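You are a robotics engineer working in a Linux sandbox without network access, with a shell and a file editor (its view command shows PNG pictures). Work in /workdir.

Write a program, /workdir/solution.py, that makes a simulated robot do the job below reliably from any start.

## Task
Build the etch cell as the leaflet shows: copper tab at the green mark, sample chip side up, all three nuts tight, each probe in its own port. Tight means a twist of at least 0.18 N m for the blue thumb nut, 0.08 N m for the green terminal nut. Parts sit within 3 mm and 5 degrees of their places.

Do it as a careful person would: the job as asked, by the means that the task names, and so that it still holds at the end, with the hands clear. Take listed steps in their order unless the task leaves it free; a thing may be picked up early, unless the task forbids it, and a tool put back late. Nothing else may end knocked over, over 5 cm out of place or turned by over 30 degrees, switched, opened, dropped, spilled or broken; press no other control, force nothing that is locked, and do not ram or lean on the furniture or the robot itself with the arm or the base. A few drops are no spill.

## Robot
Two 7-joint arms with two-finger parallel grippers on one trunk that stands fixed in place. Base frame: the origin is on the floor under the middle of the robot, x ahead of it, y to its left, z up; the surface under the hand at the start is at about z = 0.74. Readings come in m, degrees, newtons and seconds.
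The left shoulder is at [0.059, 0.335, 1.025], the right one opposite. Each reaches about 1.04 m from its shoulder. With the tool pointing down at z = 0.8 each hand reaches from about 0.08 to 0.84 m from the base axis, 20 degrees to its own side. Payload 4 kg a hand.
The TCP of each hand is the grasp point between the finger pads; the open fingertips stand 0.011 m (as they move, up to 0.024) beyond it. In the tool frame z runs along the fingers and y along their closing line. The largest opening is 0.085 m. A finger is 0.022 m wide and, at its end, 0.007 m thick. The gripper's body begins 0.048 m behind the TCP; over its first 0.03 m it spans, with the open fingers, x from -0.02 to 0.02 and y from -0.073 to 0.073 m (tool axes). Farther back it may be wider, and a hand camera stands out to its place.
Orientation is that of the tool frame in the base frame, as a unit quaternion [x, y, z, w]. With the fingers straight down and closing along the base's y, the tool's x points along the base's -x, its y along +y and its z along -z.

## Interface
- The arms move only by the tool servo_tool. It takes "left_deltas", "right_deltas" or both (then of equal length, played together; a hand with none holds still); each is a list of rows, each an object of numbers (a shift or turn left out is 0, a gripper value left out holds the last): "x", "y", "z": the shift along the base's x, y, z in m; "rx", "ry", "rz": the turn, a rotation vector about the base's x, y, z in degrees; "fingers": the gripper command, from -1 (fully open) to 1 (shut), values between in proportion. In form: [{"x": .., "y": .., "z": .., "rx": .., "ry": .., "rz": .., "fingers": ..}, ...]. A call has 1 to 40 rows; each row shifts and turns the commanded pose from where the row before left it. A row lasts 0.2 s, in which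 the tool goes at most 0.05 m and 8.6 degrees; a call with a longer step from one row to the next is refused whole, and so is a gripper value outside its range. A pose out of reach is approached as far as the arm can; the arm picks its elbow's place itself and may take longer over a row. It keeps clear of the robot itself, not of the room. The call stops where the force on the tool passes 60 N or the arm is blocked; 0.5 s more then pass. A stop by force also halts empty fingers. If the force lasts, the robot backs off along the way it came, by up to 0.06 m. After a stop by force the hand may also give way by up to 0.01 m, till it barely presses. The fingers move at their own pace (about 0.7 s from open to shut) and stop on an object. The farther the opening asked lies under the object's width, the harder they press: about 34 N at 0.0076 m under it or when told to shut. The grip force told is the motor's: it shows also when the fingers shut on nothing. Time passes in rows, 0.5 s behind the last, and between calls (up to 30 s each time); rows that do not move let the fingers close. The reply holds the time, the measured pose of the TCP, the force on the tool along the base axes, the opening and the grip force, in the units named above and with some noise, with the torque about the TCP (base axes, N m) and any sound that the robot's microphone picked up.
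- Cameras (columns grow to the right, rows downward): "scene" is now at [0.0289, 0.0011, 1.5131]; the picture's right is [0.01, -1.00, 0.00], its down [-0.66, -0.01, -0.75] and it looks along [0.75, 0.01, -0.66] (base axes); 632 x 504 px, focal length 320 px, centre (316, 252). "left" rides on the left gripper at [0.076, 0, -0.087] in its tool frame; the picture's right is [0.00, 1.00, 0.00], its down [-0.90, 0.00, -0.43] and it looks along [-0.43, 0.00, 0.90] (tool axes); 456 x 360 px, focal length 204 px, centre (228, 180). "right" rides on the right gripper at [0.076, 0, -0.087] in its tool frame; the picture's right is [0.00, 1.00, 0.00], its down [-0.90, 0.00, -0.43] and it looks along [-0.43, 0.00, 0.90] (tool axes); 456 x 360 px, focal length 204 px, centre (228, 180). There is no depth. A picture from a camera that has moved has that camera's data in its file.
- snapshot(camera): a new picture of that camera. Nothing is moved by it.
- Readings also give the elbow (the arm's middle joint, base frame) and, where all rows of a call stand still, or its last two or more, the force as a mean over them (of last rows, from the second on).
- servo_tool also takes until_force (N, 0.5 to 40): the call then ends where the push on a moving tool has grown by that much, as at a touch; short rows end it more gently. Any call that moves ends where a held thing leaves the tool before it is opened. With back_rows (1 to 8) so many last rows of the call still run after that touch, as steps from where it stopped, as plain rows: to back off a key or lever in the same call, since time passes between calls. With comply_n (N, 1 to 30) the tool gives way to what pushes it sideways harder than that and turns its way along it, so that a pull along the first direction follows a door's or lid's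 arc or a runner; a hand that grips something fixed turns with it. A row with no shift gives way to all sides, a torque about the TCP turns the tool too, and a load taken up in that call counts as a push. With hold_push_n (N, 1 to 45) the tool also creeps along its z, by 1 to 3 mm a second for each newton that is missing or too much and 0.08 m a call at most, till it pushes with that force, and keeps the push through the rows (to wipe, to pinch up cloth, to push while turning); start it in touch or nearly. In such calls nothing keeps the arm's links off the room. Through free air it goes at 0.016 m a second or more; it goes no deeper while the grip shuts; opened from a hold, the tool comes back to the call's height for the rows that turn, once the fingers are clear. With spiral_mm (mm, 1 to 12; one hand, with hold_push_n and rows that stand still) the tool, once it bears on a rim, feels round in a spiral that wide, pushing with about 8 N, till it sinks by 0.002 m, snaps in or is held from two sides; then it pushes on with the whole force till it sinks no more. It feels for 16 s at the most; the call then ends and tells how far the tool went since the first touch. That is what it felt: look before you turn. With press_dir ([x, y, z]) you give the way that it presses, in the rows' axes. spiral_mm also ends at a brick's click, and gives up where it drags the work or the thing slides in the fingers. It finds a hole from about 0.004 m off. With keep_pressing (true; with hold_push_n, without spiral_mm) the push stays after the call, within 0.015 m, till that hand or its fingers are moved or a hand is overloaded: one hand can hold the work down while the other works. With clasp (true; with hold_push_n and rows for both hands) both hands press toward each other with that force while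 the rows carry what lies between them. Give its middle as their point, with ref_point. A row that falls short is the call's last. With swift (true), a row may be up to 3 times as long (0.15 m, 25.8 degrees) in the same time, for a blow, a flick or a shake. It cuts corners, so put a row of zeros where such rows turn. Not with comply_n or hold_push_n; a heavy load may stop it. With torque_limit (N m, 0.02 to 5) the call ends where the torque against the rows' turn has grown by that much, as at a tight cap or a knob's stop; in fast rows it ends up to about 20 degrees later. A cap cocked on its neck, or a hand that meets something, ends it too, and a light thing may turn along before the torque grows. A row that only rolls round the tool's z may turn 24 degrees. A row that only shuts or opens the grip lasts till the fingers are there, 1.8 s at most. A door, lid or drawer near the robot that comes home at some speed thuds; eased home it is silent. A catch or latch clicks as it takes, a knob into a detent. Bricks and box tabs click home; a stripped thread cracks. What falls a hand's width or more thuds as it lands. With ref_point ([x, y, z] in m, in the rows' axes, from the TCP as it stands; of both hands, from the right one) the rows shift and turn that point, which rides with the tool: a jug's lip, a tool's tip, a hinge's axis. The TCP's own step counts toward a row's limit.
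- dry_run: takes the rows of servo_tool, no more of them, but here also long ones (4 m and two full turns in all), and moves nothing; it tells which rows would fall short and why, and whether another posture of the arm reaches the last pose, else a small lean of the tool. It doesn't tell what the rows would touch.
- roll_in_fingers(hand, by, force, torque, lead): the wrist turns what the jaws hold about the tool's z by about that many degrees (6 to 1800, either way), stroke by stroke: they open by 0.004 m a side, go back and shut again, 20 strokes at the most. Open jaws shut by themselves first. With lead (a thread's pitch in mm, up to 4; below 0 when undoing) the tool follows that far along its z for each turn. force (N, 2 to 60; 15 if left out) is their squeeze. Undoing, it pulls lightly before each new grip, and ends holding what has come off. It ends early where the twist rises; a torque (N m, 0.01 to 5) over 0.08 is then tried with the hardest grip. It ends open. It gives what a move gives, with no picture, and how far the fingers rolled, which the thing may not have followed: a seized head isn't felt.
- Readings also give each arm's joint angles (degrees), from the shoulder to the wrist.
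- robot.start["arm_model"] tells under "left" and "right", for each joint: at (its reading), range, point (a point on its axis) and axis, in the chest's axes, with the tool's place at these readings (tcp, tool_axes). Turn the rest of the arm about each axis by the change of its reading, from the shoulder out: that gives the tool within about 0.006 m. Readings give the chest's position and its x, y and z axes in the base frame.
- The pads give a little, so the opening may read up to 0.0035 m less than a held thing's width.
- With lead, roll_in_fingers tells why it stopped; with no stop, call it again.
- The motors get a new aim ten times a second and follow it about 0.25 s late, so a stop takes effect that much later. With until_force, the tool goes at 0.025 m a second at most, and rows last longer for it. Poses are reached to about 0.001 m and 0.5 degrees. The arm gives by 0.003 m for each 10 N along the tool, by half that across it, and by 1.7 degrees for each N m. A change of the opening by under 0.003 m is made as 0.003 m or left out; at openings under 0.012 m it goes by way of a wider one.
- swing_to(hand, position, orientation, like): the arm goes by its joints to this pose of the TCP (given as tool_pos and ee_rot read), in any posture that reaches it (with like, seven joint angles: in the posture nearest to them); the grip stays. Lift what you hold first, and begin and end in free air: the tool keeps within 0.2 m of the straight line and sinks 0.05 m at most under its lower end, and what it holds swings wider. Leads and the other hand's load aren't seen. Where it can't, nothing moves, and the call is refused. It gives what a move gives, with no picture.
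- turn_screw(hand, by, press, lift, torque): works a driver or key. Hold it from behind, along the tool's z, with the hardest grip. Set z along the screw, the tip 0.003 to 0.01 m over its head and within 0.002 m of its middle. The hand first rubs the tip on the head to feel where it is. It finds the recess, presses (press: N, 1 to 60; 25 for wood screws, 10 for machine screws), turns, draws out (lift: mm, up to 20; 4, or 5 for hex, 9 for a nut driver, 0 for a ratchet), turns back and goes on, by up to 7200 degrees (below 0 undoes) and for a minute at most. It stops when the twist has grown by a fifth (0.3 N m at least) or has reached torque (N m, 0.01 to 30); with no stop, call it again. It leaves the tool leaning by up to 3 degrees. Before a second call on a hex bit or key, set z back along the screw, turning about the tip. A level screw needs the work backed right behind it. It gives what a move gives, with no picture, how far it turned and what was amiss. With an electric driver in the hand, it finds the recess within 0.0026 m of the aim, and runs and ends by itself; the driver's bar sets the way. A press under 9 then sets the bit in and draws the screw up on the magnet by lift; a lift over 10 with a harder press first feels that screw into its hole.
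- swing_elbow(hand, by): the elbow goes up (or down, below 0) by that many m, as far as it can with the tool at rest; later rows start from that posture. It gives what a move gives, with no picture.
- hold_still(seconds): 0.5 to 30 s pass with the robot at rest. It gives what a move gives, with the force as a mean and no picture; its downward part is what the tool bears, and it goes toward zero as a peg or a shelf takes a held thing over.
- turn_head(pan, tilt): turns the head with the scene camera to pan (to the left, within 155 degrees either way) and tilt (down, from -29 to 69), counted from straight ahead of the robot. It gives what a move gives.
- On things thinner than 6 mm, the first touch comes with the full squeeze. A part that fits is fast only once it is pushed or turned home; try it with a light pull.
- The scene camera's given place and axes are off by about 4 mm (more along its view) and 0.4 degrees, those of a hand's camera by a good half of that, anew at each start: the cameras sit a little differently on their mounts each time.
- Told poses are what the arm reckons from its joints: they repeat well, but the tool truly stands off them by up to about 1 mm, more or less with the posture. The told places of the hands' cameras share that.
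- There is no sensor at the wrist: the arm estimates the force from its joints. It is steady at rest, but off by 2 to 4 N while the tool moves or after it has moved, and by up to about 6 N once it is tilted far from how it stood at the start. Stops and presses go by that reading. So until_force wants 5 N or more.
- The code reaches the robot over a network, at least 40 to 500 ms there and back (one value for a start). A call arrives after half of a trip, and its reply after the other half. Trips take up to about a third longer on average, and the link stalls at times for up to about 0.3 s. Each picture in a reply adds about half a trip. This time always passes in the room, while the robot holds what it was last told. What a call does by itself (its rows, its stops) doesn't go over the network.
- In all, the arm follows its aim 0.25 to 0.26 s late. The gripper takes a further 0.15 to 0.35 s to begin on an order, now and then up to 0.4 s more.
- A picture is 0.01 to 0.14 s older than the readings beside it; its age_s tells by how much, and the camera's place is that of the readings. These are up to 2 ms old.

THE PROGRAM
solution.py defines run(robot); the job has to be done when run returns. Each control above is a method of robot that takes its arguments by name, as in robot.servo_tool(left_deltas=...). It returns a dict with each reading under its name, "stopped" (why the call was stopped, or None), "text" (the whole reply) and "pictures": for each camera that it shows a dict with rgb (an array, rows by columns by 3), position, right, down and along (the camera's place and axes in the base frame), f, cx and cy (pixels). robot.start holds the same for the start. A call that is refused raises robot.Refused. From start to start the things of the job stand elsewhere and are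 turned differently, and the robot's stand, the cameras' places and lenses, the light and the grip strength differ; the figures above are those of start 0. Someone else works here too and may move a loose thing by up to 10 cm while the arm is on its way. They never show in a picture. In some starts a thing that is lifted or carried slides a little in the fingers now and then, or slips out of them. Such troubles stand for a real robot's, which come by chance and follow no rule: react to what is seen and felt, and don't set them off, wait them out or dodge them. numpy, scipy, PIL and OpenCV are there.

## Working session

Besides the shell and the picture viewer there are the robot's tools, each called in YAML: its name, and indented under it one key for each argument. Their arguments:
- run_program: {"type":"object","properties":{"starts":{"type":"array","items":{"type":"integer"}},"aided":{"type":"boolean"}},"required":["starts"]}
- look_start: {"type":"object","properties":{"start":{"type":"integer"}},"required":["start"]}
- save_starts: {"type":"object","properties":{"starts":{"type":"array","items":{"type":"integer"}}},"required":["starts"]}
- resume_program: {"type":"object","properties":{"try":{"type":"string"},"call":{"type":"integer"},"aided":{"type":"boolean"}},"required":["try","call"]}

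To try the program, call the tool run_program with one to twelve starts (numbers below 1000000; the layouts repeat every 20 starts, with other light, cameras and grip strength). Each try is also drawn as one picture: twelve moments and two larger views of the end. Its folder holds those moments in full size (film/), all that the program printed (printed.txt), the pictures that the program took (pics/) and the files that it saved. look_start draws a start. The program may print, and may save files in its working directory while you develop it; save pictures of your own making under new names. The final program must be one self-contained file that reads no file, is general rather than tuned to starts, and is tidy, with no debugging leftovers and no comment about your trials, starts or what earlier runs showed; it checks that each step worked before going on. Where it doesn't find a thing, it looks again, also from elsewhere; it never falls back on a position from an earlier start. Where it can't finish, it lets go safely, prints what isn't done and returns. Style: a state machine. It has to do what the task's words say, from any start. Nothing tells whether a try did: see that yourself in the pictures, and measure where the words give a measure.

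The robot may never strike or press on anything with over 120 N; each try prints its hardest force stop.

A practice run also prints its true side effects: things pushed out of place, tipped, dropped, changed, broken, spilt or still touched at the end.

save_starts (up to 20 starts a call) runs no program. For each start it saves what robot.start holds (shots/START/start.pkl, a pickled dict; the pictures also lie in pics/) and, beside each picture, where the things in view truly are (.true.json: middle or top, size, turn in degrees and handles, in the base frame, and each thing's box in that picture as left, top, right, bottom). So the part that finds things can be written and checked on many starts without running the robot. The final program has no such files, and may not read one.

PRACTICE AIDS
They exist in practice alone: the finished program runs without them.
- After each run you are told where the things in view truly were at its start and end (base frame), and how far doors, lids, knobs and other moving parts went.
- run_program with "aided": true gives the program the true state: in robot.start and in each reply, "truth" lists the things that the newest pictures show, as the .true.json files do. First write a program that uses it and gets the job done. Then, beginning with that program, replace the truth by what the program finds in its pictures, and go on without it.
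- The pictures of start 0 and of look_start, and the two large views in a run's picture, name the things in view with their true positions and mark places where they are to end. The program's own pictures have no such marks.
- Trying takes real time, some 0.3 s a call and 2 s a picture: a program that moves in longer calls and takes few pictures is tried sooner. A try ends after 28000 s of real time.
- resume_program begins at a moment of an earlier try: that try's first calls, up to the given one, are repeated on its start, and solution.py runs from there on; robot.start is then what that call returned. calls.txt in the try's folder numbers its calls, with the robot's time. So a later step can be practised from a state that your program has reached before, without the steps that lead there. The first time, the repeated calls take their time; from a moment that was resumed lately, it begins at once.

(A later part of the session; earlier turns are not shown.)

View /workdir/runs/046_start1178/film.png

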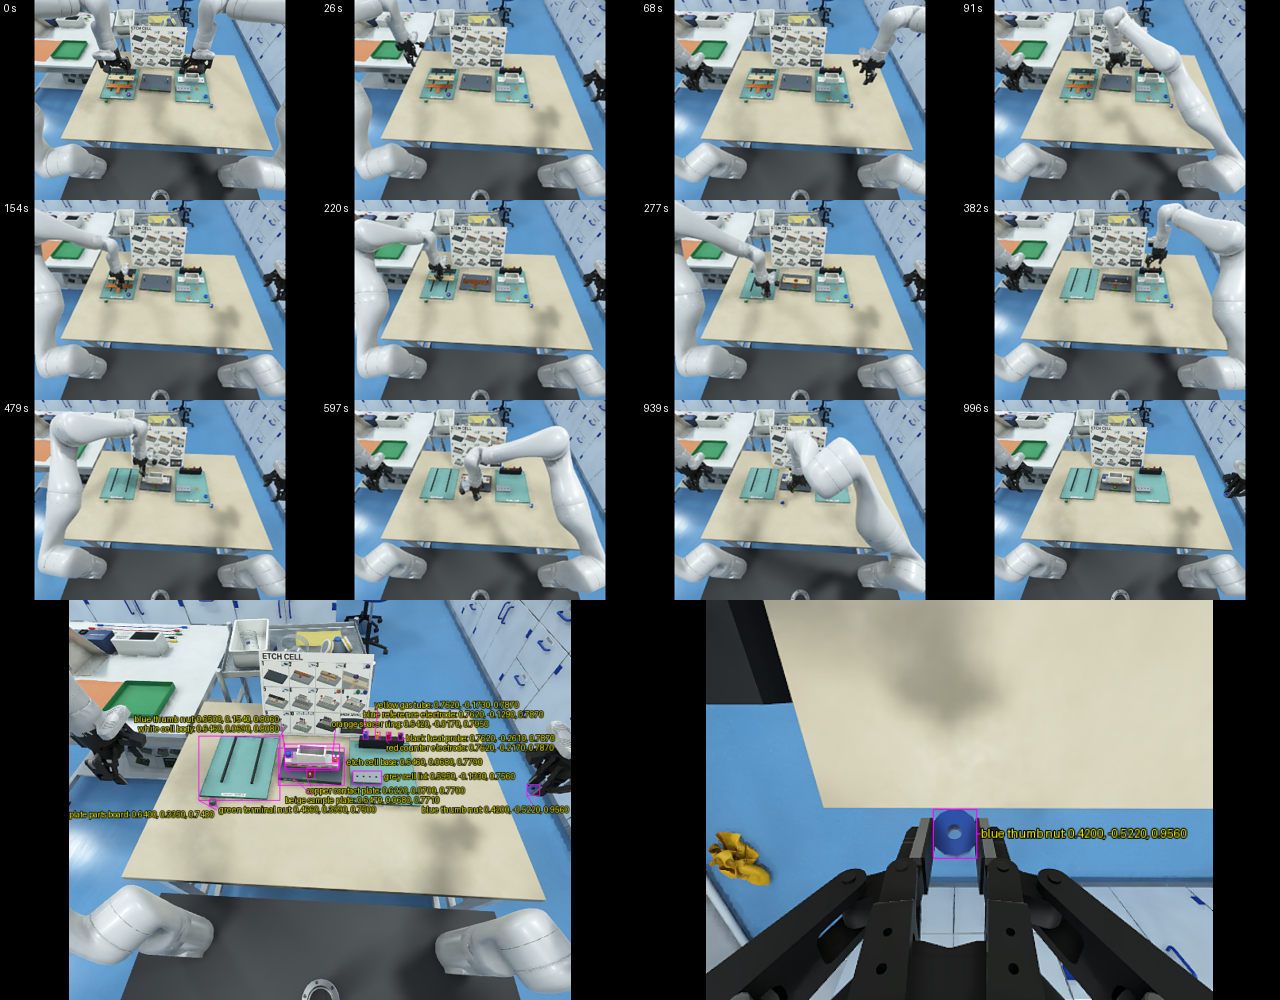

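```bash
cd /workdir; ls; ls runs | tail -30; wc -l src/*.py; cat src/c_arm.py
```

```text
dev
final_039.py
final_046.py
pics
runs
shots
solution.py
src
src_bak_021
src_bak_025
src_bak_027
src_bak_028
src_bak_031
src_bak_038
src_bak_045
start0
042_start684
042_start708
042_start731
042_start753
042_start761
042_start789
042_start806
042_start838
043_start0
044_start231
044_start257
044_start263
044_start264
044_start266
044_start268
044_start80
044_start90
045_start268
046_start1004
046_start1028
046_start1051
046_start1063
046_start1077
046_start1086
046_start1100
046_start1129
046_start1150
046_start1161
046_start1178
046_start1192
   403 src/a_model.py
   718 src/b_vision.py
   210 src/c_arm.py
   212 src/d_plan.py
   232 src/e_world.py
   595 src/f_job.py
  2370 total


# ---------------------------------------------------------------------------------------------
# Moving the arms
# ---------------------------------------------------------------------------------------------

class Trouble(Exception):
    """A step did not work out."""


class Link:
    """The robot's controls and its newest readings."""

    def __init__(self, robot):
        self.robot = robot
        self.readings = dict(robot.start)

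    def call(self, control, **arguments):
        try:
            reply = getattr(self.robot, control)(**arguments)
        except self.robot.Refused as refusal:
            raise Trouble(f"{control} was refused: {refusal}") from refusal
        self.readings.update(reply)
        return reply


WRIST_BACK = 309.5      # from the TCP to the middle of the wrist
REACH = 724.0           # from the shoulder to the wrist, with the elbow still a little bent
POSTURES = {"left": [0, 45, -45, 70, 35, 75, 50], "right": [-20, 40, -60, 90, 35, 70, 50]}


def rows_between(poses):
    return [dict(zip(("x", "y", "z", "rx", "ry", "rz"),
                     map(float, (*(end[:3, 3] - start[:3, 3]) / 1000, *turn_between(start, end)))))
            for start, end in zip(poses, poses[1:])]


def straight(start, end, step, turn):
    """Poses on the straight way from start to end, no farther apart than this step and turn."""
    count = int(max(norm((end - start)[:3, 3]) / step, norm(turn_between(start, end)) / turn)) + 1
    return [between(start, end, share) for share in np.linspace(0, 1, count + 1)]


def fingers_row(opening):
    return {"fingers": float(np.clip(1 - 2 * opening / WIDEST, -1, 1))}


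class Hand:
    def __init__(self, link, name):
        self.link, self.name = link, name
        self.side = 1 if name == "left" else -1
        shoulder = np.dot(link.readings["arm_model"][name]["point"][1], link.readings["chest axes"])
        self.shoulder = 1000 * (shoulder + link.readings["chest position"])
        self.mount = np.zeros(6)                # the error of its camera's told place
        self.height_error = 0.0                 # and of its own told height
        self.gains = np.ones(3, np.float32)     # for its camera's red, green and blue
        self.calibrated = False
        self.aim = None                         # where it was last sent
        self.parked = False

    def reading(self, what):
        return self.link.readings[f"{self.name}_{what}"]

    @property
    def pose(self):
        return frame(1000 * np.array(self.reading("tool_pos")) - self.height_error * UP,
                     Rotation.from_quat(self.reading("ee_rot")).as_rotvec(degrees=True))

    @property
    def opening(self):
        return 1000 * self.reading("opening")

    def holds(self, width):
        return width - 5 < self.opening < width + 3

    def look(self):
        """Lets the arm settle and takes a picture."""
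        self.link.call("hold_still", seconds=0.5)
        picture = self.link.call("snapshot", camera=self.name)["pictures"][self.name]
        return View(picture, self.pose[:3, 3], self.mount, self.gains, self.opening)

    # Where the arm can go

    def arm(self, pose):
        """From the shoulder to the wrist."""
        return pose[:3, 3] - WRIST_BACK * pose[:3, 2] - self.shoulder

    def attitude(self, pose):
        """The tool's lean as a rotation vector, and its roll: 0 with the camera toward the shoulder."""
        lean = turn_onto(-UP, pose[:3, 2])
        yaw = bearing(-(frame(turn=-lean) @ pose)[:3, 0])
        return lean, (self.side * (yaw - bearing(self.arm(pose))) + 32) % 360 - 32

    def upright(self, position, roll=90.0):
        return tool_pose(position, bearing(position - self.shoulder) + self.side * roll)

    def within_reach(self, pose):
        """The pose, drawn toward the shoulder at its height as far as need be."""
        arm = self.arm(pose)
        excess = norm(arm[:2]) - np.sqrt(max((REACH + 4) ** 2 - arm[2] ** 2, 0))
        return shifted(pose, -max(excess, 0) * heading(bearing(arm)))

    def facing(self, point, distance, roll):
        """The tool pointing down at the point from this far, and leaning outward if the arm is short of it."""
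        pose = self.upright(point + distance * UP, roll) @ frame((10, 0, 0))
        lean = np.degrees(min(apart(pose, self.within_reach(pose)) / (distance + WRIST_BACK), 0.3))
        return self.within_reach(turned(pose, lean * np.cross(heading(bearing(point - self.shoulder)), UP), point))

    def path(self, start, goal, step):
        """Poses from start to goal, eased at both ends, that don't turn the last joint through its stop."""
        def place(pose):
            lean, roll = self.attitude(pose)
            return np.array([*pose[:3, 3], *lean, bearing(self.arm(pose)) + self.side * roll])

        first, change = place(start), place(goal) - place(start)
        count = int(1.5 * max(norm(change[:3]) / step, (norm(change[3:6]) + abs(change[6])) / 8)) + 2
        shares = np.linspace(0, 1, count + 1)[1:]
        places = first + np.outer(shares ** 2 * (3 - 2 * shares), change)
        return [self.within_reach(frame(p[:3], p[3:6]) @ tool_pose((0, 0, 0), p[6])) for p in places]

    def can_follow(self, poses):
        """Asks the robot whether the arm gets through these poses, one after the other."""
        route = [self.pose]
        for pose in poses:
            route += self.path(route[-1], pose, 1000)[::-6][::-1]
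        reply = self.link.call("dry_run", **{f"{self.name}_deltas": rows_between(route)[:40]})
        return f"{self.name} hand would fall short" not in reply

    # Moves

    def origin(self):
        """Where the next move counts from. The arm settles with some scatter, so a small error is only partly made up for."""
        pose = self.pose
        if self.aim is None or norm((self.aim - pose)[:3, 3]) > 2.5:
            return pose
        return between(pose, self.aim, 0.6)

    def follow(self, route, **options):
        """Goes through these poses, a row for each; returns why it was stopped, if it was."""
        rows, self.aim, self.parked = rows_between(route), None, False
        for first in range(0, len(rows), 40):
            stopped = self.link.call("servo_tool", **{f"{self.name}_deltas": rows[first:first + 40]}, **options)["stopped"]
            if stopped:
                return stopped
        self.aim = route[-1]
        return None

    def move(self, *goals, step=45.0):
        """Goes through free air by way of these poses."""
        route = [self.origin()]
        for goal in goals:
            route += self.path(route[-1], goal, step)
        stopped = self.follow(route)
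        if stopped or norm(self.pose[:3, 3] - route[-1][:3, 3]) > 5:
            raise Trouble(f"the {self.name} hand did not get where it was sent: {stopped or 'it fell short'}")

    def travel(self, goal, height, step=45.0):
        """Goes up till the TCP is at least this high, across, and down to the goal."""
        start = self.pose
        corners = [at_height(pose, height) for pose in (start, goal) if pose[2, 3] < height - 3]
        self.move(*corners, goal, step=step)

    def feel(self, goal, step, force=7.0):
        """Goes straight to the goal in short steps; returns whether it got there without a touch."""
        return not self.follow(straight(self.origin(), goal, step, 2), until_force=force)

    def drag(self, shift=(0, 0, 0), turn=0.0):
        """Presses a little on what the fingertips touch, and moves sideways or turns on the spot."""
        start = self.pose
        end = shifted(turned(raised(start, -2), turn * UP, start[:3, 3]), shift)
        self.follow([start, *straight(raised(start, -1.5), end, 2, 2)], until_force=20)

    def set_fingers(self, opening):
        self.link.call("servo_tool", **{f"{self.name}_deltas": [fingers_row(opening)]})

    def stroke(self, start, by, width, thread):
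        """Takes a nut anew at start and turns it by a part of a turn; returns whether it ran freely."""
        rows = [fingers_row(width + 6), *rows_between(straight(self.origin(), start, 5, 8)), fingers_row(width - 1.5)]
        self.aim = None if self.link.call("servo_tool", **{f"{self.name}_deltas": rows})["stopped"] else start
        end = raised(turned(start, -by * UP, start[:3, 3]), -thread.pitch * by / 360)
        return self.aim is not None and not self.follow(straight(start, end, 5, 8), torque_limit=thread.twist)

    def screw(self, by, thread):
        """Turns a nut down by so many degrees at most; returns how far it went, and whether it became tight."""
        self.aim = None
        reply = self.link.call("roll_in_fingers", hand=self.name, by=by, lead=thread.pitch, torque=thread.twist)
        stopped = reply["stopped"] or ""
        slipping = re.search(r"slip, at about ([\d.]+) N m", stopped)
        tight = "torque asked for" in stopped or bool(slipping) and float(slipping[1]) > 1.1 * thread.tight
        if stopped and not tight:
            raise Trouble(f"the screwing was stopped: {stopped}")
        return reply["fingers rolled"], tight

    def spiral(self):
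        """Feels round for the hole that the held part has just missed, and lets the part down into it."""
        self.aim = None
        self.link.call("servo_tool", **{f"{self.name}_deltas": [{}] * 3}, hold_push_n=5, spiral_mm=4, press_dir=[0, 0, -1])

    def park(self):
        """Goes out of the other hand's way; if it can, by the joints and into the arm's usual posture."""
        if self.parked:
            return
        pose = tool_pose((420, self.side * 520, 980), self.side * 90)
        try:
            self.link.call("swing_to", hand=self.name, position=(pose[:3, 3] / 1000).tolist(),
                           orientation=Rotation.from_matrix(pose[:3, :3]).as_quat().tolist(), like=POSTURES[self.name])
            self.aim = None
        except Trouble:
            self.move(pose)
        self.parked = True
```

```bash
cd /workdir; cat src/f_job.py
```

```text
# ---------------------------------------------------------------------------------------------
# The job
# ---------------------------------------------------------------------------------------------

class State(Enum):
    SURVEY = auto()
    NEXT_STEP = auto()
    LOCATE = auto()
    SEARCH = auto()
    CHOOSE = auto()
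    DRAG = auto()
    PICK = auto()
    SET_DOWN = auto()
    ALIGN = auto()
    INSERT = auto()
    TIGHTEN = auto()
    CHECK = auto()
    SQUARE_UP = auto()
    INSPECT = auto()
    RECOVER = auto()
    FINISH = auto()
    DONE = auto()


SURVEY_PLACES = ((540, 40), (640, 190), (540, 330), (640, 450))     # for the left hand; mirrored for the right
SURVEY_ROLLS = (90, 170, 240, 40)       # each new sweep looks from another side
MOST_TROUBLES = 10                      # in one step
MOST_TWISTS = 8                         # of the sample in its window


class Job:
    def __init__(self, robot):
        self.link = Link(robot)
        self.hands = [Hand(self.link, name) for name in ("left", "right")]
        self.hand = self.hands[0]
        self.world = World()
        self.state = State.SURVEY
        self.done = {}          # the part that each finished step has put in place
        self.step = STEPS[0]
        self.thing = None       # the part of the current step
        self.views = []         # the current hand's newest pictures of it
        self.plan = None
        self.to_seat = False    # whether the plan takes the part to its seat, not just to a better place
        self.held = None        # the part's pose in the tool's frame
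        self.doubted = None     # where a part last seemed to be gone as the hand came to take it
        self.outdated = True    # whether the whole table has to be looked at anew
        self.troubles, self.detours = Counter(), Counter()      # for each step
        self.fumbles = 0        # picks in a row that did not get hold of the part
        self.drags = 0          # since a part was last taken
        self.misses = 0         # tries to feed the held part onto its guide
        self.twists = 0         # tries to turn the sample in its window
        self.sweeps = 0

    def run(self):
        while self.state is not State.DONE:
            self.state = self.advance()

    def advance(self):
        try:
            return getattr(self, self.state.name.lower())()
        except Trouble as trouble:
            self.troubles[self.step] += 1
            print(f"{self.step.kind.name}: {trouble}")
            return State.RECOVER if self.troubles[self.step] < MOST_TROUBLES else State.FINISH

    # Helpers for moving and looking

    def use(self, hand):
        """Makes this the working hand, with the other one out of its way."""
        if hand is not self.hand:
            self.rise()
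            self.views = []
        self.hand = hand
        for other in self.hands:
            if other is not hand:
                other.park()

    def clear_height(self):
        """The height of the TCP at which the hand, with what it holds, passes over everything."""
        if self.held is None:
            return self.world.top() + 45
        return self.world.top(but=self.thing) + 15 + max(30, carry(self.held, self.thing.kind.hull())[:, 2].max())

    def rise(self):
        if self.hand.pose[2, 3] < self.clear_height() - 3:
            self.hand.move(at_height(self.hand.pose, self.clear_height()))

    def look_from(self, pose):
        self.hand.travel(pose, self.clear_height(), step=45.0 if self.held is None else 28.0)
        return self.hand.look()

    def look_at(self, point, distance):
        """Two pictures of the point, from the sides where least stands in the way. Each new try varies them."""
        distance, others = max(distance, self.clear_height() - point[2]), self.world.screens(but=self.thing)
        change = 20 * ((self.troubles[self.step] + self.detours[self.step] + 1) % 3 - 1)
        poses = [self.hand.facing(point, distance, roll + change) for roll in (165, 85, 235, 45)]
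        poses.sort(key=lambda pose: hidden_share((pose @ CAMERA_IN_TOOL)[:3, 3], point, others) // 0.2)
        self.rise()
        self.hand.set_fingers(WIDEST)
        self.views = [self.look_from(pose) for pose in poses[:2]]

    def sweep(self, hand, nearer=0):
        """Pictures of the hand's half of the table."""
        self.use(hand)
        hand.set_fingers(WIDEST)
        roll = SURVEY_ROLLS[self.sweeps % len(SURVEY_ROLLS)]
        return [self.look_from(hand.upright(np.array((x - nearer, hand.side * y, 950.0)), roll)) for x, y in SURVEY_PLACES]

    def circle_cell(self):
        """Pictures of the cell from all sides."""
        self.rise()
        self.hand.set_fingers(WIDEST)
        over = at_height(self.world.base.pose, max(TABLE_Z + 160, self.clear_height()))[:3, 3]
        return [self.look_from(self.hand.upright(over, roll)) for roll in (30, 100, 170, 240)]

    def calibrate_hand(self):
        hand, views = self.hand, self.circle_cell()
        fit = calibrate(views, self.world.base.pose)
        if fit.quality < 0.7:
            hand.mount[:] = 0
            raise Trouble(f"the {hand.name} camera could not be calibrated")
        hand.gains[:] = white_balance(views, fit.pose)
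        hand.height_error, hand.calibrated = fit.pose[2, 3] - TABLE_Z, True
        self.world.move_base(at_height(fit.pose, TABLE_Z))

    def sight_cell(self, view, views=()):
        """Measures the base in the view or, failing that, looks for it in the other views."""
        if not (self.world.sight_cell(view, self.carried(view)) or views and self.world.find_base(views)):
            self.outdated = True
            raise Trouble("the base is not where it was")

    def touch(self, tool):
        """Sets the shut fingertips down on a part, with the tool near this pose."""
        self.hand.set_fingers(0)
        self.hand.travel(raised(tool, 25), self.clear_height())
        if not self.hand.feel(raised(tool, 5), 4):
            raise Trouble("the fingers met something on the way down")
        self.hand.feel(raised(tool, -5), 1, force=5)

    # Helpers for the held part

    def carried(self, view):
        """What the hand held in this view."""
        return [] if self.held is None else [Thing(self.thing.kind, view.tool @ self.held)]

    def sight_before_pick(self, view):
        """Makes sure that the part is still there, if this view can tell."""
        thing, kind, others = self.thing, self.thing.kind, self.world.screens(but=self.thing)
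        if isinstance(kind, Slab):
            fit = fit_edges(kind, thing.pose, [view], (3, 3, 0, 0, 0, 2))
        elif hidden_share(view.eye, middle_of(kind, thing.pose), others) > 0.2:
            return
        elif tilt_of(thing.pose) < 50:
            fit = fit_round(kind, thing.pose, [view], (3, 3, 0, 0, 0, 0), others)
        else:
            fit, middle = fit_patch(kind, thing.pose, [view], (2, 2, 2, 0, 0, 0)), middle_of(kind, thing.pose)
            seen = view.on_plane(view.project(middle_of(kind, fit.pose)), middle[2])       # one picture tells no depth
            fit.pose = shifted(thing.pose, seen - middle)
        if believed(kind, fit, expected=True) and apart(fit.pose, thing.pose) < 4:
            thing.pose = self.plan.start = at_height(between(fit.pose, thing.pose, 0.5), thing.pose[2, 3])
        elif self.doubted is None or norm(self.doubted - middle_of(kind, thing.pose)) > 3:
            # If it is then found at the same place again, it is this view that fails.
            self.doubted = middle_of(kind, thing.pose)
            raise Trouble("it is no longer where it was seen")

    def check_hold(self):
        if not self.hand.holds(self.thing.kind.width):
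            raise Trouble("it is no longer in the fingers")

    def sight_held(self, view, doubt=0.6):
        """The held part's pose by a picture. doubt tells how far along the pads it may sit from where it is taken to."""
        self.check_hold()
        kind, before = self.thing.kind, view.tool @ self.held
        plumb = np.degrees(np.arctan2(-view.tool[2, 0], -view.tool[2, 2]))      # a part slides downward between the pads
        pads = view.tool @ frame((fingertip(kind.width) - grip_band(kind)[1]) * UP, (0, plumb, 0))
        slab = isinstance(kind, Slab)
        sigma = (4, 0.4, 3, 0.5, 4, 0.4) if slab else (doubt, 0.2, 0, 0, 0, 0)
        fit = fit_edges(kind, before, [view], sigma, axes=pads, known=True)
        moved = not slab and norm((fit.pose - before)[:3, 3]) > doubt + 0.8
        if moved or not believed(kind, fit):
            # One picture hardly tells a round part's depth, so that is only left free once it seems to have slid.
            sigma = (4, 0.4, 4, 0.5, 6, 0.4) if slab else (doubt, 0.2, 4, 0, 4, 0)
            slid = best_of(fit_edges(kind, shifted(before, z * pads[:3, 2]), [view], sigma, axes=pads, known=True)
                           for z in (0, 4, -4, 8))
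            fit = slid if slid.quality >= fit.quality + (0 if moved else 0.1) else fit
        if believed(kind, fit, expected=True):
            return fit.pose
        if kind in PROBES:      # it shows little of itself, and its port can be felt for
            return before
        raise Trouble("it does not sit in the fingers as it should")

    def measure_held(self, view, doubt=0.6):
        self.held = inv(view.tool) @ self.sight_held(view, doubt)

    def caught(self):
        """Whether the held part has caught on something, and been pushed up in the fingers."""
        view, hull = self.hand.look(), self.thing.kind.hull()
        return (carry(self.sight_held(view), hull) - carry(view.tool @ self.held, hull))[:, 2].max() > 2.2

    def release(self):
        if self.held is not None:
            self.thing.pose, self.held = self.hand.pose @ self.held, None
        self.hand.set_fingers(self.thing.kind.width + 2 * FINGER_GAP)
        self.hand.feel(raised(self.hand.pose, 12), 4)

    def over_seat(self, height):
        """The tool's pose that has the held part at this height over its seat."""
        goal = self.world.seat(self.step, like=self.plan.goal)
        if self.step.thread:
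            tool = goal @ self.plan.grip
            return shifted(tool, goal[:3, 3] + height * UP - (tool @ self.held)[:3, 3])
        return raised(goal, height) @ inv(self.held)

    def height_over_seat(self):
        return (self.hand.pose @ self.held - self.world.seat(self.step))[2, 3]

    def missed(self, again=True):
        """Backs off the guide, to try again or to put the part back and take it anew."""
        self.misses += 1
        self.hand.feel(at_height(self.hand.pose, self.over_seat(self.step.entry + 10)[2, 3]), 3, force=25)
        if self.misses > 3 or not again:
            raise Trouble("it does not go in")
        return State.ALIGN

    def seated(self, step, thing, views):
        """Whether the pictures show the part in this step's seat; if so, the step is done."""
        if not self.world.sight_seated(step, thing, views):
            return False
        self.done[step] = thing
        return True

    # Helpers for planning

    def seat_target(self):
        step = self.step
        seat = raised(self.world.seat(step, like=self.thing.pose), step.drop)
        # Only from above can the camera tell where a probe's tip is.
        pitches = IN_LINE if step.thread else CAMERA_ABOVE if step.kind in PROBES else ANY_PITCH
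        return Target(spun(seat) if isinstance(step.kind, Round) else [seat], step.entry - step.drop, step.lowest_tips, pitches)

    def spot_targets(self):
        """Ways to set the part down in front of the base, the most useful first."""
        kind = self.thing.kind
        spot = free_spot(self.world.base.pose, self.world.things(but=self.thing), 110 if isinstance(kind, Slab) else 60)
        upright = level((*spot, TABLE_Z), yaw_of(self.world.base.pose))
        if isinstance(kind, Slab):      # a slanting grip, whose fingertips stand out under the slab, has to let go early
            flat = [Target([upright @ level(gap * UP, turn + side * off) for turn in kind.turns for side in (-1, 1)],
                           lowest_tips=TIP_GAP - gap) for gap in (0, 4) for off in (0, 45, 90)]
            return [Target(tipping(kind, upright, lean)) for lean in (120, 110) if kind is OVERTURNED_LID] + flat
        lying = centred_at(kind, np.array((*spot, TABLE_Z + kind.width / 2)), 90)
        return [Target(spun(upright))] * (kind not in PROBES) + [Target([
            turned(lying, way * UP, middle_of(kind, lying)) @ level((0, 0, 0), over)
            for way in (60, 90, 120, 240, 270, 300) for over in (0, 180)])]

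    def can_go_straight(self):
        """Whether the part lies so that its pose in the fingers will be known well enough for its seat."""
        kind, pose = self.thing.kind, self.thing.pose
        if kind in PROBES and abs(tilt_of(pose) - 90) < 0.1:
            return part_room(self.world.things(but=self.thing), kind, pose) > 3     # so it rests on nothing else
        return kind is COPPER or tilt_of(pose) < 8 and kind is not OVERTURNED_LID

    def plan_move(self):
        """Finds the best way to the part's seat or, failing that, to a better place; returns whether there is one."""
        direct = [self.seat_target()] if self.can_go_straight() else []
        hands = sorted(self.hands, key=lambda hand: hand is not self.hand)
        for gap, target, hand in product((FINGER_GAP, CRAMPED_GAP), direct + self.spot_targets(), hands):
            for plan in islice(plan_moves(self.thing, target, [hand], self.world.things(but=self.thing), gap), 12):
                self.use(hand)
                take, leave = plan.start @ plan.grip, plan.goal @ plan.grip
                if hand.can_follow([take, raised(take, LIFT), raised(leave, target.entry + 15), leave]):
                    self.plan, self.to_seat, self.thing.pose = plan, target in direct, plan.start
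                    return True
        return False

    def count_detour(self):
        self.detours[self.step] += 1
        if self.detours[self.step] % 6 == 0:
            raise Trouble("it does not get any nearer to its seat")

    # States

    def survey(self):
        """Finds the things of the job, and calibrates both cameras on the base."""
        world, views = self.world, []
        if self.thing is None:
            for hand in self.hands:
                hand.park()
        for hand in self.hands:
            views += self.sweep(hand)
            found = world.find_base(views)
            if found and not hand.calibrated:
                self.calibrate_hand()
        self.sweeps += 1
        if not found:
            raise Trouble("the base was not seen")
        for hand in self.hands:
            if not hand.calibrated:
                self.use(hand)
                self.calibrate_hand()
        for view in views:
            view.balance()
        world.find_all(views)
        self.outdated = False
        return State.NEXT_STEP

    def next_step(self):
        step = next((step for step in STEPS if step not in self.done), None)
< truncated lines 310-311 >
...State.INSPECT
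        self.step, seat = step, self.world.seat(step)
        loose = [thing for thing in self.world.parts if thing.kind.name == step.kind.name and thing not in self.done.values()]
        self.thing = min(loose, key=lambda thing: np.inf if thing.pose is None else apart(thing.pose, seat))
        return State.LOCATE

    def locate(self):
        """Looks at the part from two sides, close by."""
        step, thing, world = self.step, self.thing, self.world
        if thing.pose is None:
            return State.SEARCH
        point, seat = middle_of(thing.kind, thing.pose), world.seat(step)
        self.use(min(self.hands, key=lambda hand: (max(norm((point - hand.shoulder)[:2]), 690), norm(seat[:3, 3] - hand.shoulder))))
        self.look_at(point, 125 if isinstance(thing.kind, Slab) else 100)
        if apart(thing.pose, seat) < 25:
            self.sight_cell(self.views[-1], self.views)
            if step.thread and world.sight_on_stud(step, thing, self.views):
                return State.TIGHTEN
            if not step.thread and self.seated(step, thing, self.views):
                return State.SQUARE_UP if step.kind is CHIP else State.NEXT_STEP
        thing.seated = False
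        fit = world.fit(thing, thing.pose, self.views)
        if not believed(thing.kind, fit):
            world.refuted.append(replace(thing))
            return State.SEARCH
        thing.pose = fit.pose
        if step.kind is LID:
            thing.kind = lid_side(thing.pose, self.views)
        if step.thread and norm((middle_of(thing.kind, thing.pose) - world.seat(step)[:3, 3])[:2]) < 10:
            return State.TIGHTEN        # so near to the stud, it can only be on it
        return State.CHOOSE

    def search(self):
        """Looks for the part in the newest pictures, then round the cell, then all over the table."""
        print(f"{self.step.kind.name}: looking for it")
        self.count_detour()
        if self.views and self.world.find(self.thing, self.views):
            return State.LOCATE
        views = self.circle_cell()
        if self.world.find(self.thing, views):
            return State.LOCATE
        self.sweeps += 1
        for hand in sorted(self.hands, key=lambda hand: hand is not self.hand):
            views += self.sweep(hand, nearer=130 * (self.sweeps % 2))
            if self.world.find(self.thing, views):
                return State.LOCATE
        raise Trouble("it is nowhere to be seen")

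    def choose(self):
        upright_probe = self.thing.kind in PROBES and tilt_of(self.thing.pose) < 45
        if (self.fumbles < 2 or upright_probe) and self.plan_move():
            return State.PICK
        if upright_probe:
            raise Trouble("no way was found to take it")
        return State.DRAG

    def drag(self):
        """Draws a part that the fingers can't get round into the open, under their tips."""
        obstacles = self.world.things(but=self.thing)
        lengths, enough = ((20,), 20) if self.drags < 2 else ((40, 20), 6)
        shifts = [shift for length in lengths for shift in drag_shifts(self.thing, obstacles, length, enough)[:3]]
        self.fumbles, self.drags = 0, self.drags + 1
        for hand, tool, shift in islice(plan_drags(self.thing, shifts, self.hands, obstacles), 20):
            self.use(hand)
            if hand.can_follow([raised(tool, LIFT), tool, shifted(tool, shift)]):
                break
        else:
            raise Trouble("no way was found to take it")
        self.touch(tool)
        hand.drag(shift)
        self.thing.pose = shifted(self.thing.pose, 0.7 * shift)
        self.rise()
        self.count_detour()
        return State.LOCATE

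    def pick(self):
        hand, thing, kind, grip = self.hand, self.thing, self.thing.kind, self.plan.grip
        hand.set_fingers(kind.width + 2 * self.plan.gap)
        self.sight_before_pick(self.look_from(raised(thing.pose @ grip, 32)))
        goal = thing.pose @ grip
        self.fumbles += 1
        if not (hand.feel(raised(goal, 5), 4) and hand.feel(goal, 1.5)) and hand.pose[2, 3] > goal[2, 3] + 1.5:
            raise Trouble("the fingers met something on the way down")
        hand.set_fingers(0)
        if not hand.holds(kind.width):
            raise Trouble("the fingers did not get hold of it")
        self.fumbles = self.drags = self.misses = 0
        # The fingers centre the part and turn it square to their pads.
        off = inv(goal) @ hand.pose
        self.held = inv(grip @ frame((off[0, 3], 0, off[2, 3]), (0, turn_between(np.eye(4), off)[1], 0)))
        hand.move(raised(hand.pose, LIFT), step=14)
        self.measure_held(hand.look(), doubt=1.5)
        return State.ALIGN if self.to_seat else State.SET_DOWN

    def set_down(self):
        self.measure_held(self.look_from(raised(self.plan.goal, 25) @ inv(self.held)))
        self.lower(self.plan.goal)
        self.release()
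        thing = self.thing
        if thing.kind is OVERTURNED_LID and tilt_of(thing.pose) > 90:       # let go of, it tips over
            thing.kind, thing.pose = LID, at_height(level(carry(thing.pose, LID.height * UP), yaw_of(thing.pose)), TABLE_Z)
        self.count_detour()
        return State.LOCATE

    def lower(self, place):
        """Lowers the held part to a place, or till it touches."""
        goal = place @ inv(self.held)
        if self.hand.feel(raised(goal, 5), 3):
            self.hand.feel(goal, 1)
        elif self.thing.kind in PROBES and tilt_of(place) < 8:
            self.hand.spiral()

    def align(self):
        """Brings the part just over its guide, measuring both in the same pictures."""
        hand, step = self.hand, self.step
        goal = self.over_seat(step.entry + 8)
        goal, base = at_height(goal, max(goal[2, 3], self.clear_height())), self.world.base.pose
        if step.kind in (RING, THUMB_NUT) and (inv(base) @ hand.pose)[0, 3] * step.seat[0] < 0:
            # A small part goes to the far stud in front of the open body, not over it.
            hand.travel(shifted(goal, base[:3, :3] @ (-step.seat[0], -120, 0)), self.clear_height(), step=28.0)
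        if step.kind is COPPER:     # it is held off its middle, so the ends of the base may not show from right over it
            self.world.sight_cell(view := self.look_from(shifted(goal, 60 * goal[:3, 0])), self.carried(view))
        view = self.look_from(goal)
        self.measure_held(view)
        steep = tilt_of(view.tool @ DOWN) < 35      # else the camera sees too little of the cell to measure it
        if steep:
            self.sight_cell(view)
            self.world.sight_host(step, view, self.carried(view))
        for height in (6, 4.5, 3, 2):
            if not hand.feel(self.over_seat(step.entry + height), 4):
                return self.missed()
            view = hand.look()
            self.check_hold()
            if steep:
                self.world.sight_cell(view, self.carried(view), doubt=0.5)      # from this near, its ends may not show
                self.world.sight_host(step, view, self.carried(view))
            points = carry(self.held, step.kind.hull())
            errors = carry(view.tool, points) - carry(self.over_seat(step.entry + height), points)
            if norm(errors[:, :2], axis=1).max() < step.play:
                break
        return State.INSERT

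    def insert(self):
        """Feeds the part onto its guide, looks whether it has caught on it, and lowers it to its seat."""
        hand, step = self.hand, self.step
        end = step.thread.length if step.thread else step.drop
        first = max(step.entry - 7, end)
        hand.feel(self.over_seat(first), 1.2)
        if step.kind in PROBES and self.height_over_seat() > first + 2:
            hand.spiral()
            if self.height_over_seat() > first:
                return self.missed()
            self.release()
            return State.CHECK
        if self.caught():
            return self.missed(again=isinstance(step.kind, Slab))
        if self.height_over_seat() > first + 2:
            return self.missed()
        if first < end + 4 or hand.feel(self.over_seat(end + 3), 3, force=9):
            hand.feel(self.over_seat(end - 2 * bool(step.thread)), 1)
        # A probe that binds slides home once let go; but after a miss it may have been pushed up, and stand on the lid.
        if self.height_over_seat() > end + 2 and (step.kind not in PROBES or self.misses):
            return self.missed()
        if step.thread:
            return State.TIGHTEN
        self.release()
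        return State.CHECK

    def tighten(self):
        """Screws the nut down till the twist is reached, and again till it turns no further."""
        if self.held is None:
            self.reach_round_nut()
        hand, thing, thread = self.hand, self.thing, self.step.thread
        thing.pose, thing.seated, self.held = hand.pose @ self.held, True, None
        lowest = raised(hand.pose, (self.world.seat(self.step) - thing.pose)[2, 3])
        back, forth = (self.roll_room(lowest, way) for way in (1, -1))
        cramped, back, forth = back + forth < 360, min(back, 55), min(forth, 55)
        start = turned(hand.pose, cramped * back * UP, lowest[:3, 3])
        turned_by, free, tight = 0.0, cramped, False
        while turned_by < 360 * (thread.length / thread.pitch + 2.5):
            here = at_height(start, max(start[2, 3] - thread.pitch * turned_by / 360, lowest[2, 3]))
            # Beside the cell's body the hand has room for short strokes only.
            if free and hand.stroke(here, back + forth, thing.kind.width, thread):
                turned_by += back + forth
                continue
            hand.set_fingers(thing.kind.width + 2 * FINGER_GAP)
            hand.move(here)
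            was_tight, (rolled, tight) = tight, hand.screw(back + forth if cramped else 720, thread)
            turned_by += max(rolled, 20)
            if was_tight and tight and rolled < 60:     # the pads may ride over a corner of the knob before they bite
                self.release()
                return State.CHECK
            free = cramped and not tight
        raise Trouble("it does not get tight")

    def roll_room(self, tool, way):
        """How far the hand, with the nut in its seat, can roll one way (1 is counterclockwise); 180 if all round."""
        things, width = self.world.things(but=self.thing), self.thing.kind.width
        return next((angle - 1 for angle in range(1, 181)
                     if hand_room(things, turned(tool, way * angle * UP, tool[:3, 3]), width) < 1.5), 180)

    def reach_round_nut(self):
        """Brings the open fingers round a nut that is already on its stud."""
        thing, seat = self.thing, self.world.seat(self.step)
        thing.pose = raised(seat, np.clip((middle_of(thing.kind, thing.pose) - middle_of(thing.kind, seat))[2], 0, self.step.thread.length))
        plans = plan_moves(thing, self.seat_target(), self.hands, self.world.things(but=thing))
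        self.plan = next(plans, None)
        if self.plan is None:
            raise Trouble("no way was found to take it")
        self.use(self.plan.hand)
        self.hand.set_fingers(thing.kind.width + 2 * FINGER_GAP)
        goal = at_height(self.plan.goal, thing.pose[2, 3]) @ self.plan.grip
        self.sight_cell(self.look_from(at_height(goal, self.clear_height())))
        if not self.hand.feel(at_height(self.world.seat(self.step, like=self.plan.goal), thing.pose[2, 3]) @ self.plan.grip, 3):
            raise Trouble("the fingers met something on the way down")
        self.held = inv(self.plan.grip)

    def check(self):
        """Looks whether the part is in its seat."""
        self.look_at(middle_of(self.step.kind, self.world.seat(self.step)), 100)
        self.world.sight_cell(self.views[-1])
        self.world.sight_host(self.step, self.views[-1], [])
        if not self.seated(self.step, self.thing, self.views):
            raise Trouble("it is not seen in its seat")
        return State.SQUARE_UP if self.step.kind is CHIP else State.NEXT_STEP

    def square_up(self):
        """Turns the sample in its window, under the fingertips, if its chip does not lie square to the plate."""
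        pose = level(self.thing.pose[:3, 3], yaw_of(self.world.seat(self.step)))
        askew = chip_turn(pose, self.views)
        if abs(askew) < 3:
            return State.NEXT_STEP
        if self.twists == MOST_TWISTS:
            print(f"{CHIP.name}: it stays turned by {abs(askew):.0f} degrees")
            return State.NEXT_STEP
        self.twists += 1
        del self.done[self.step]
        point = carry(pose, (FILLED_WINDOW.height + fingertip(0)) * UP)
        self.use(min(self.hands, key=lambda hand: norm(point - hand.shoulder)))
        self.touch(self.hand.upright(point, 140 + self.hand.side * askew / 2))
        self.hand.drag(turn=-askew)
        return State.CHECK

    def inspect(self):
        """Looks over the finished cell; a probe that is no longer in its port is put there again."""
        ports = [step for step in STEPS if step.kind in PROBES]
        self.look_at(np.mean([middle_of(step.kind, self.world.seat(step)) for step in ports], axis=0), 100)
        self.sight_cell(self.views[-1])
        for step in ports:
            if not self.seated(step, self.done[step], self.views):
                self.done.pop(step).seated = False
                raise Trouble(f"the {step.kind.name} is no longer in its port")
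        return State.FINISH

    def empty_hand(self):
        """Puts back what the hand holds where it was taken from, and gets the hand clear."""
        hand = self.hand
        if self.held is not None and hand.holds(self.thing.kind.width):
            hand.travel(raised(self.plan.start @ inv(self.held), LIFT), self.clear_height(), step=28.0)
            self.lower(self.plan.start)
        elif self.held is not None:
            self.thing.pose, self.held = at_height(hand.pose @ self.held, TABLE_Z + TRAY_FLOOR), None
        if self.thing is not None and hand.pose[2, 3] < self.clear_height() - 3 or self.held is not None:
            self.release()
        self.rise()

    def recover(self):
        """Starts the step afresh; after repeated trouble, with a new look at the whole table."""
        self.empty_hand()
        return State.SURVEY if self.outdated or self.troubles[self.step] % 3 == 0 else State.NEXT_STEP

    def finish(self):
        """Leaves the hands empty and clear, and tells what isn't done."""
        for action in (self.empty_hand, *(hand.park for hand in self.hands)):
            try:
                action()
            except Trouble as trouble:
                print(f"While getting clear: {trouble}")
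        missing = [step.kind.name for step in STEPS if step not in self.done]
        print(f"Not done: {', '.join(missing)}." if missing else "The etch cell is built.")
        return State.DONE


def run(robot):
    Job(robot).run()
```

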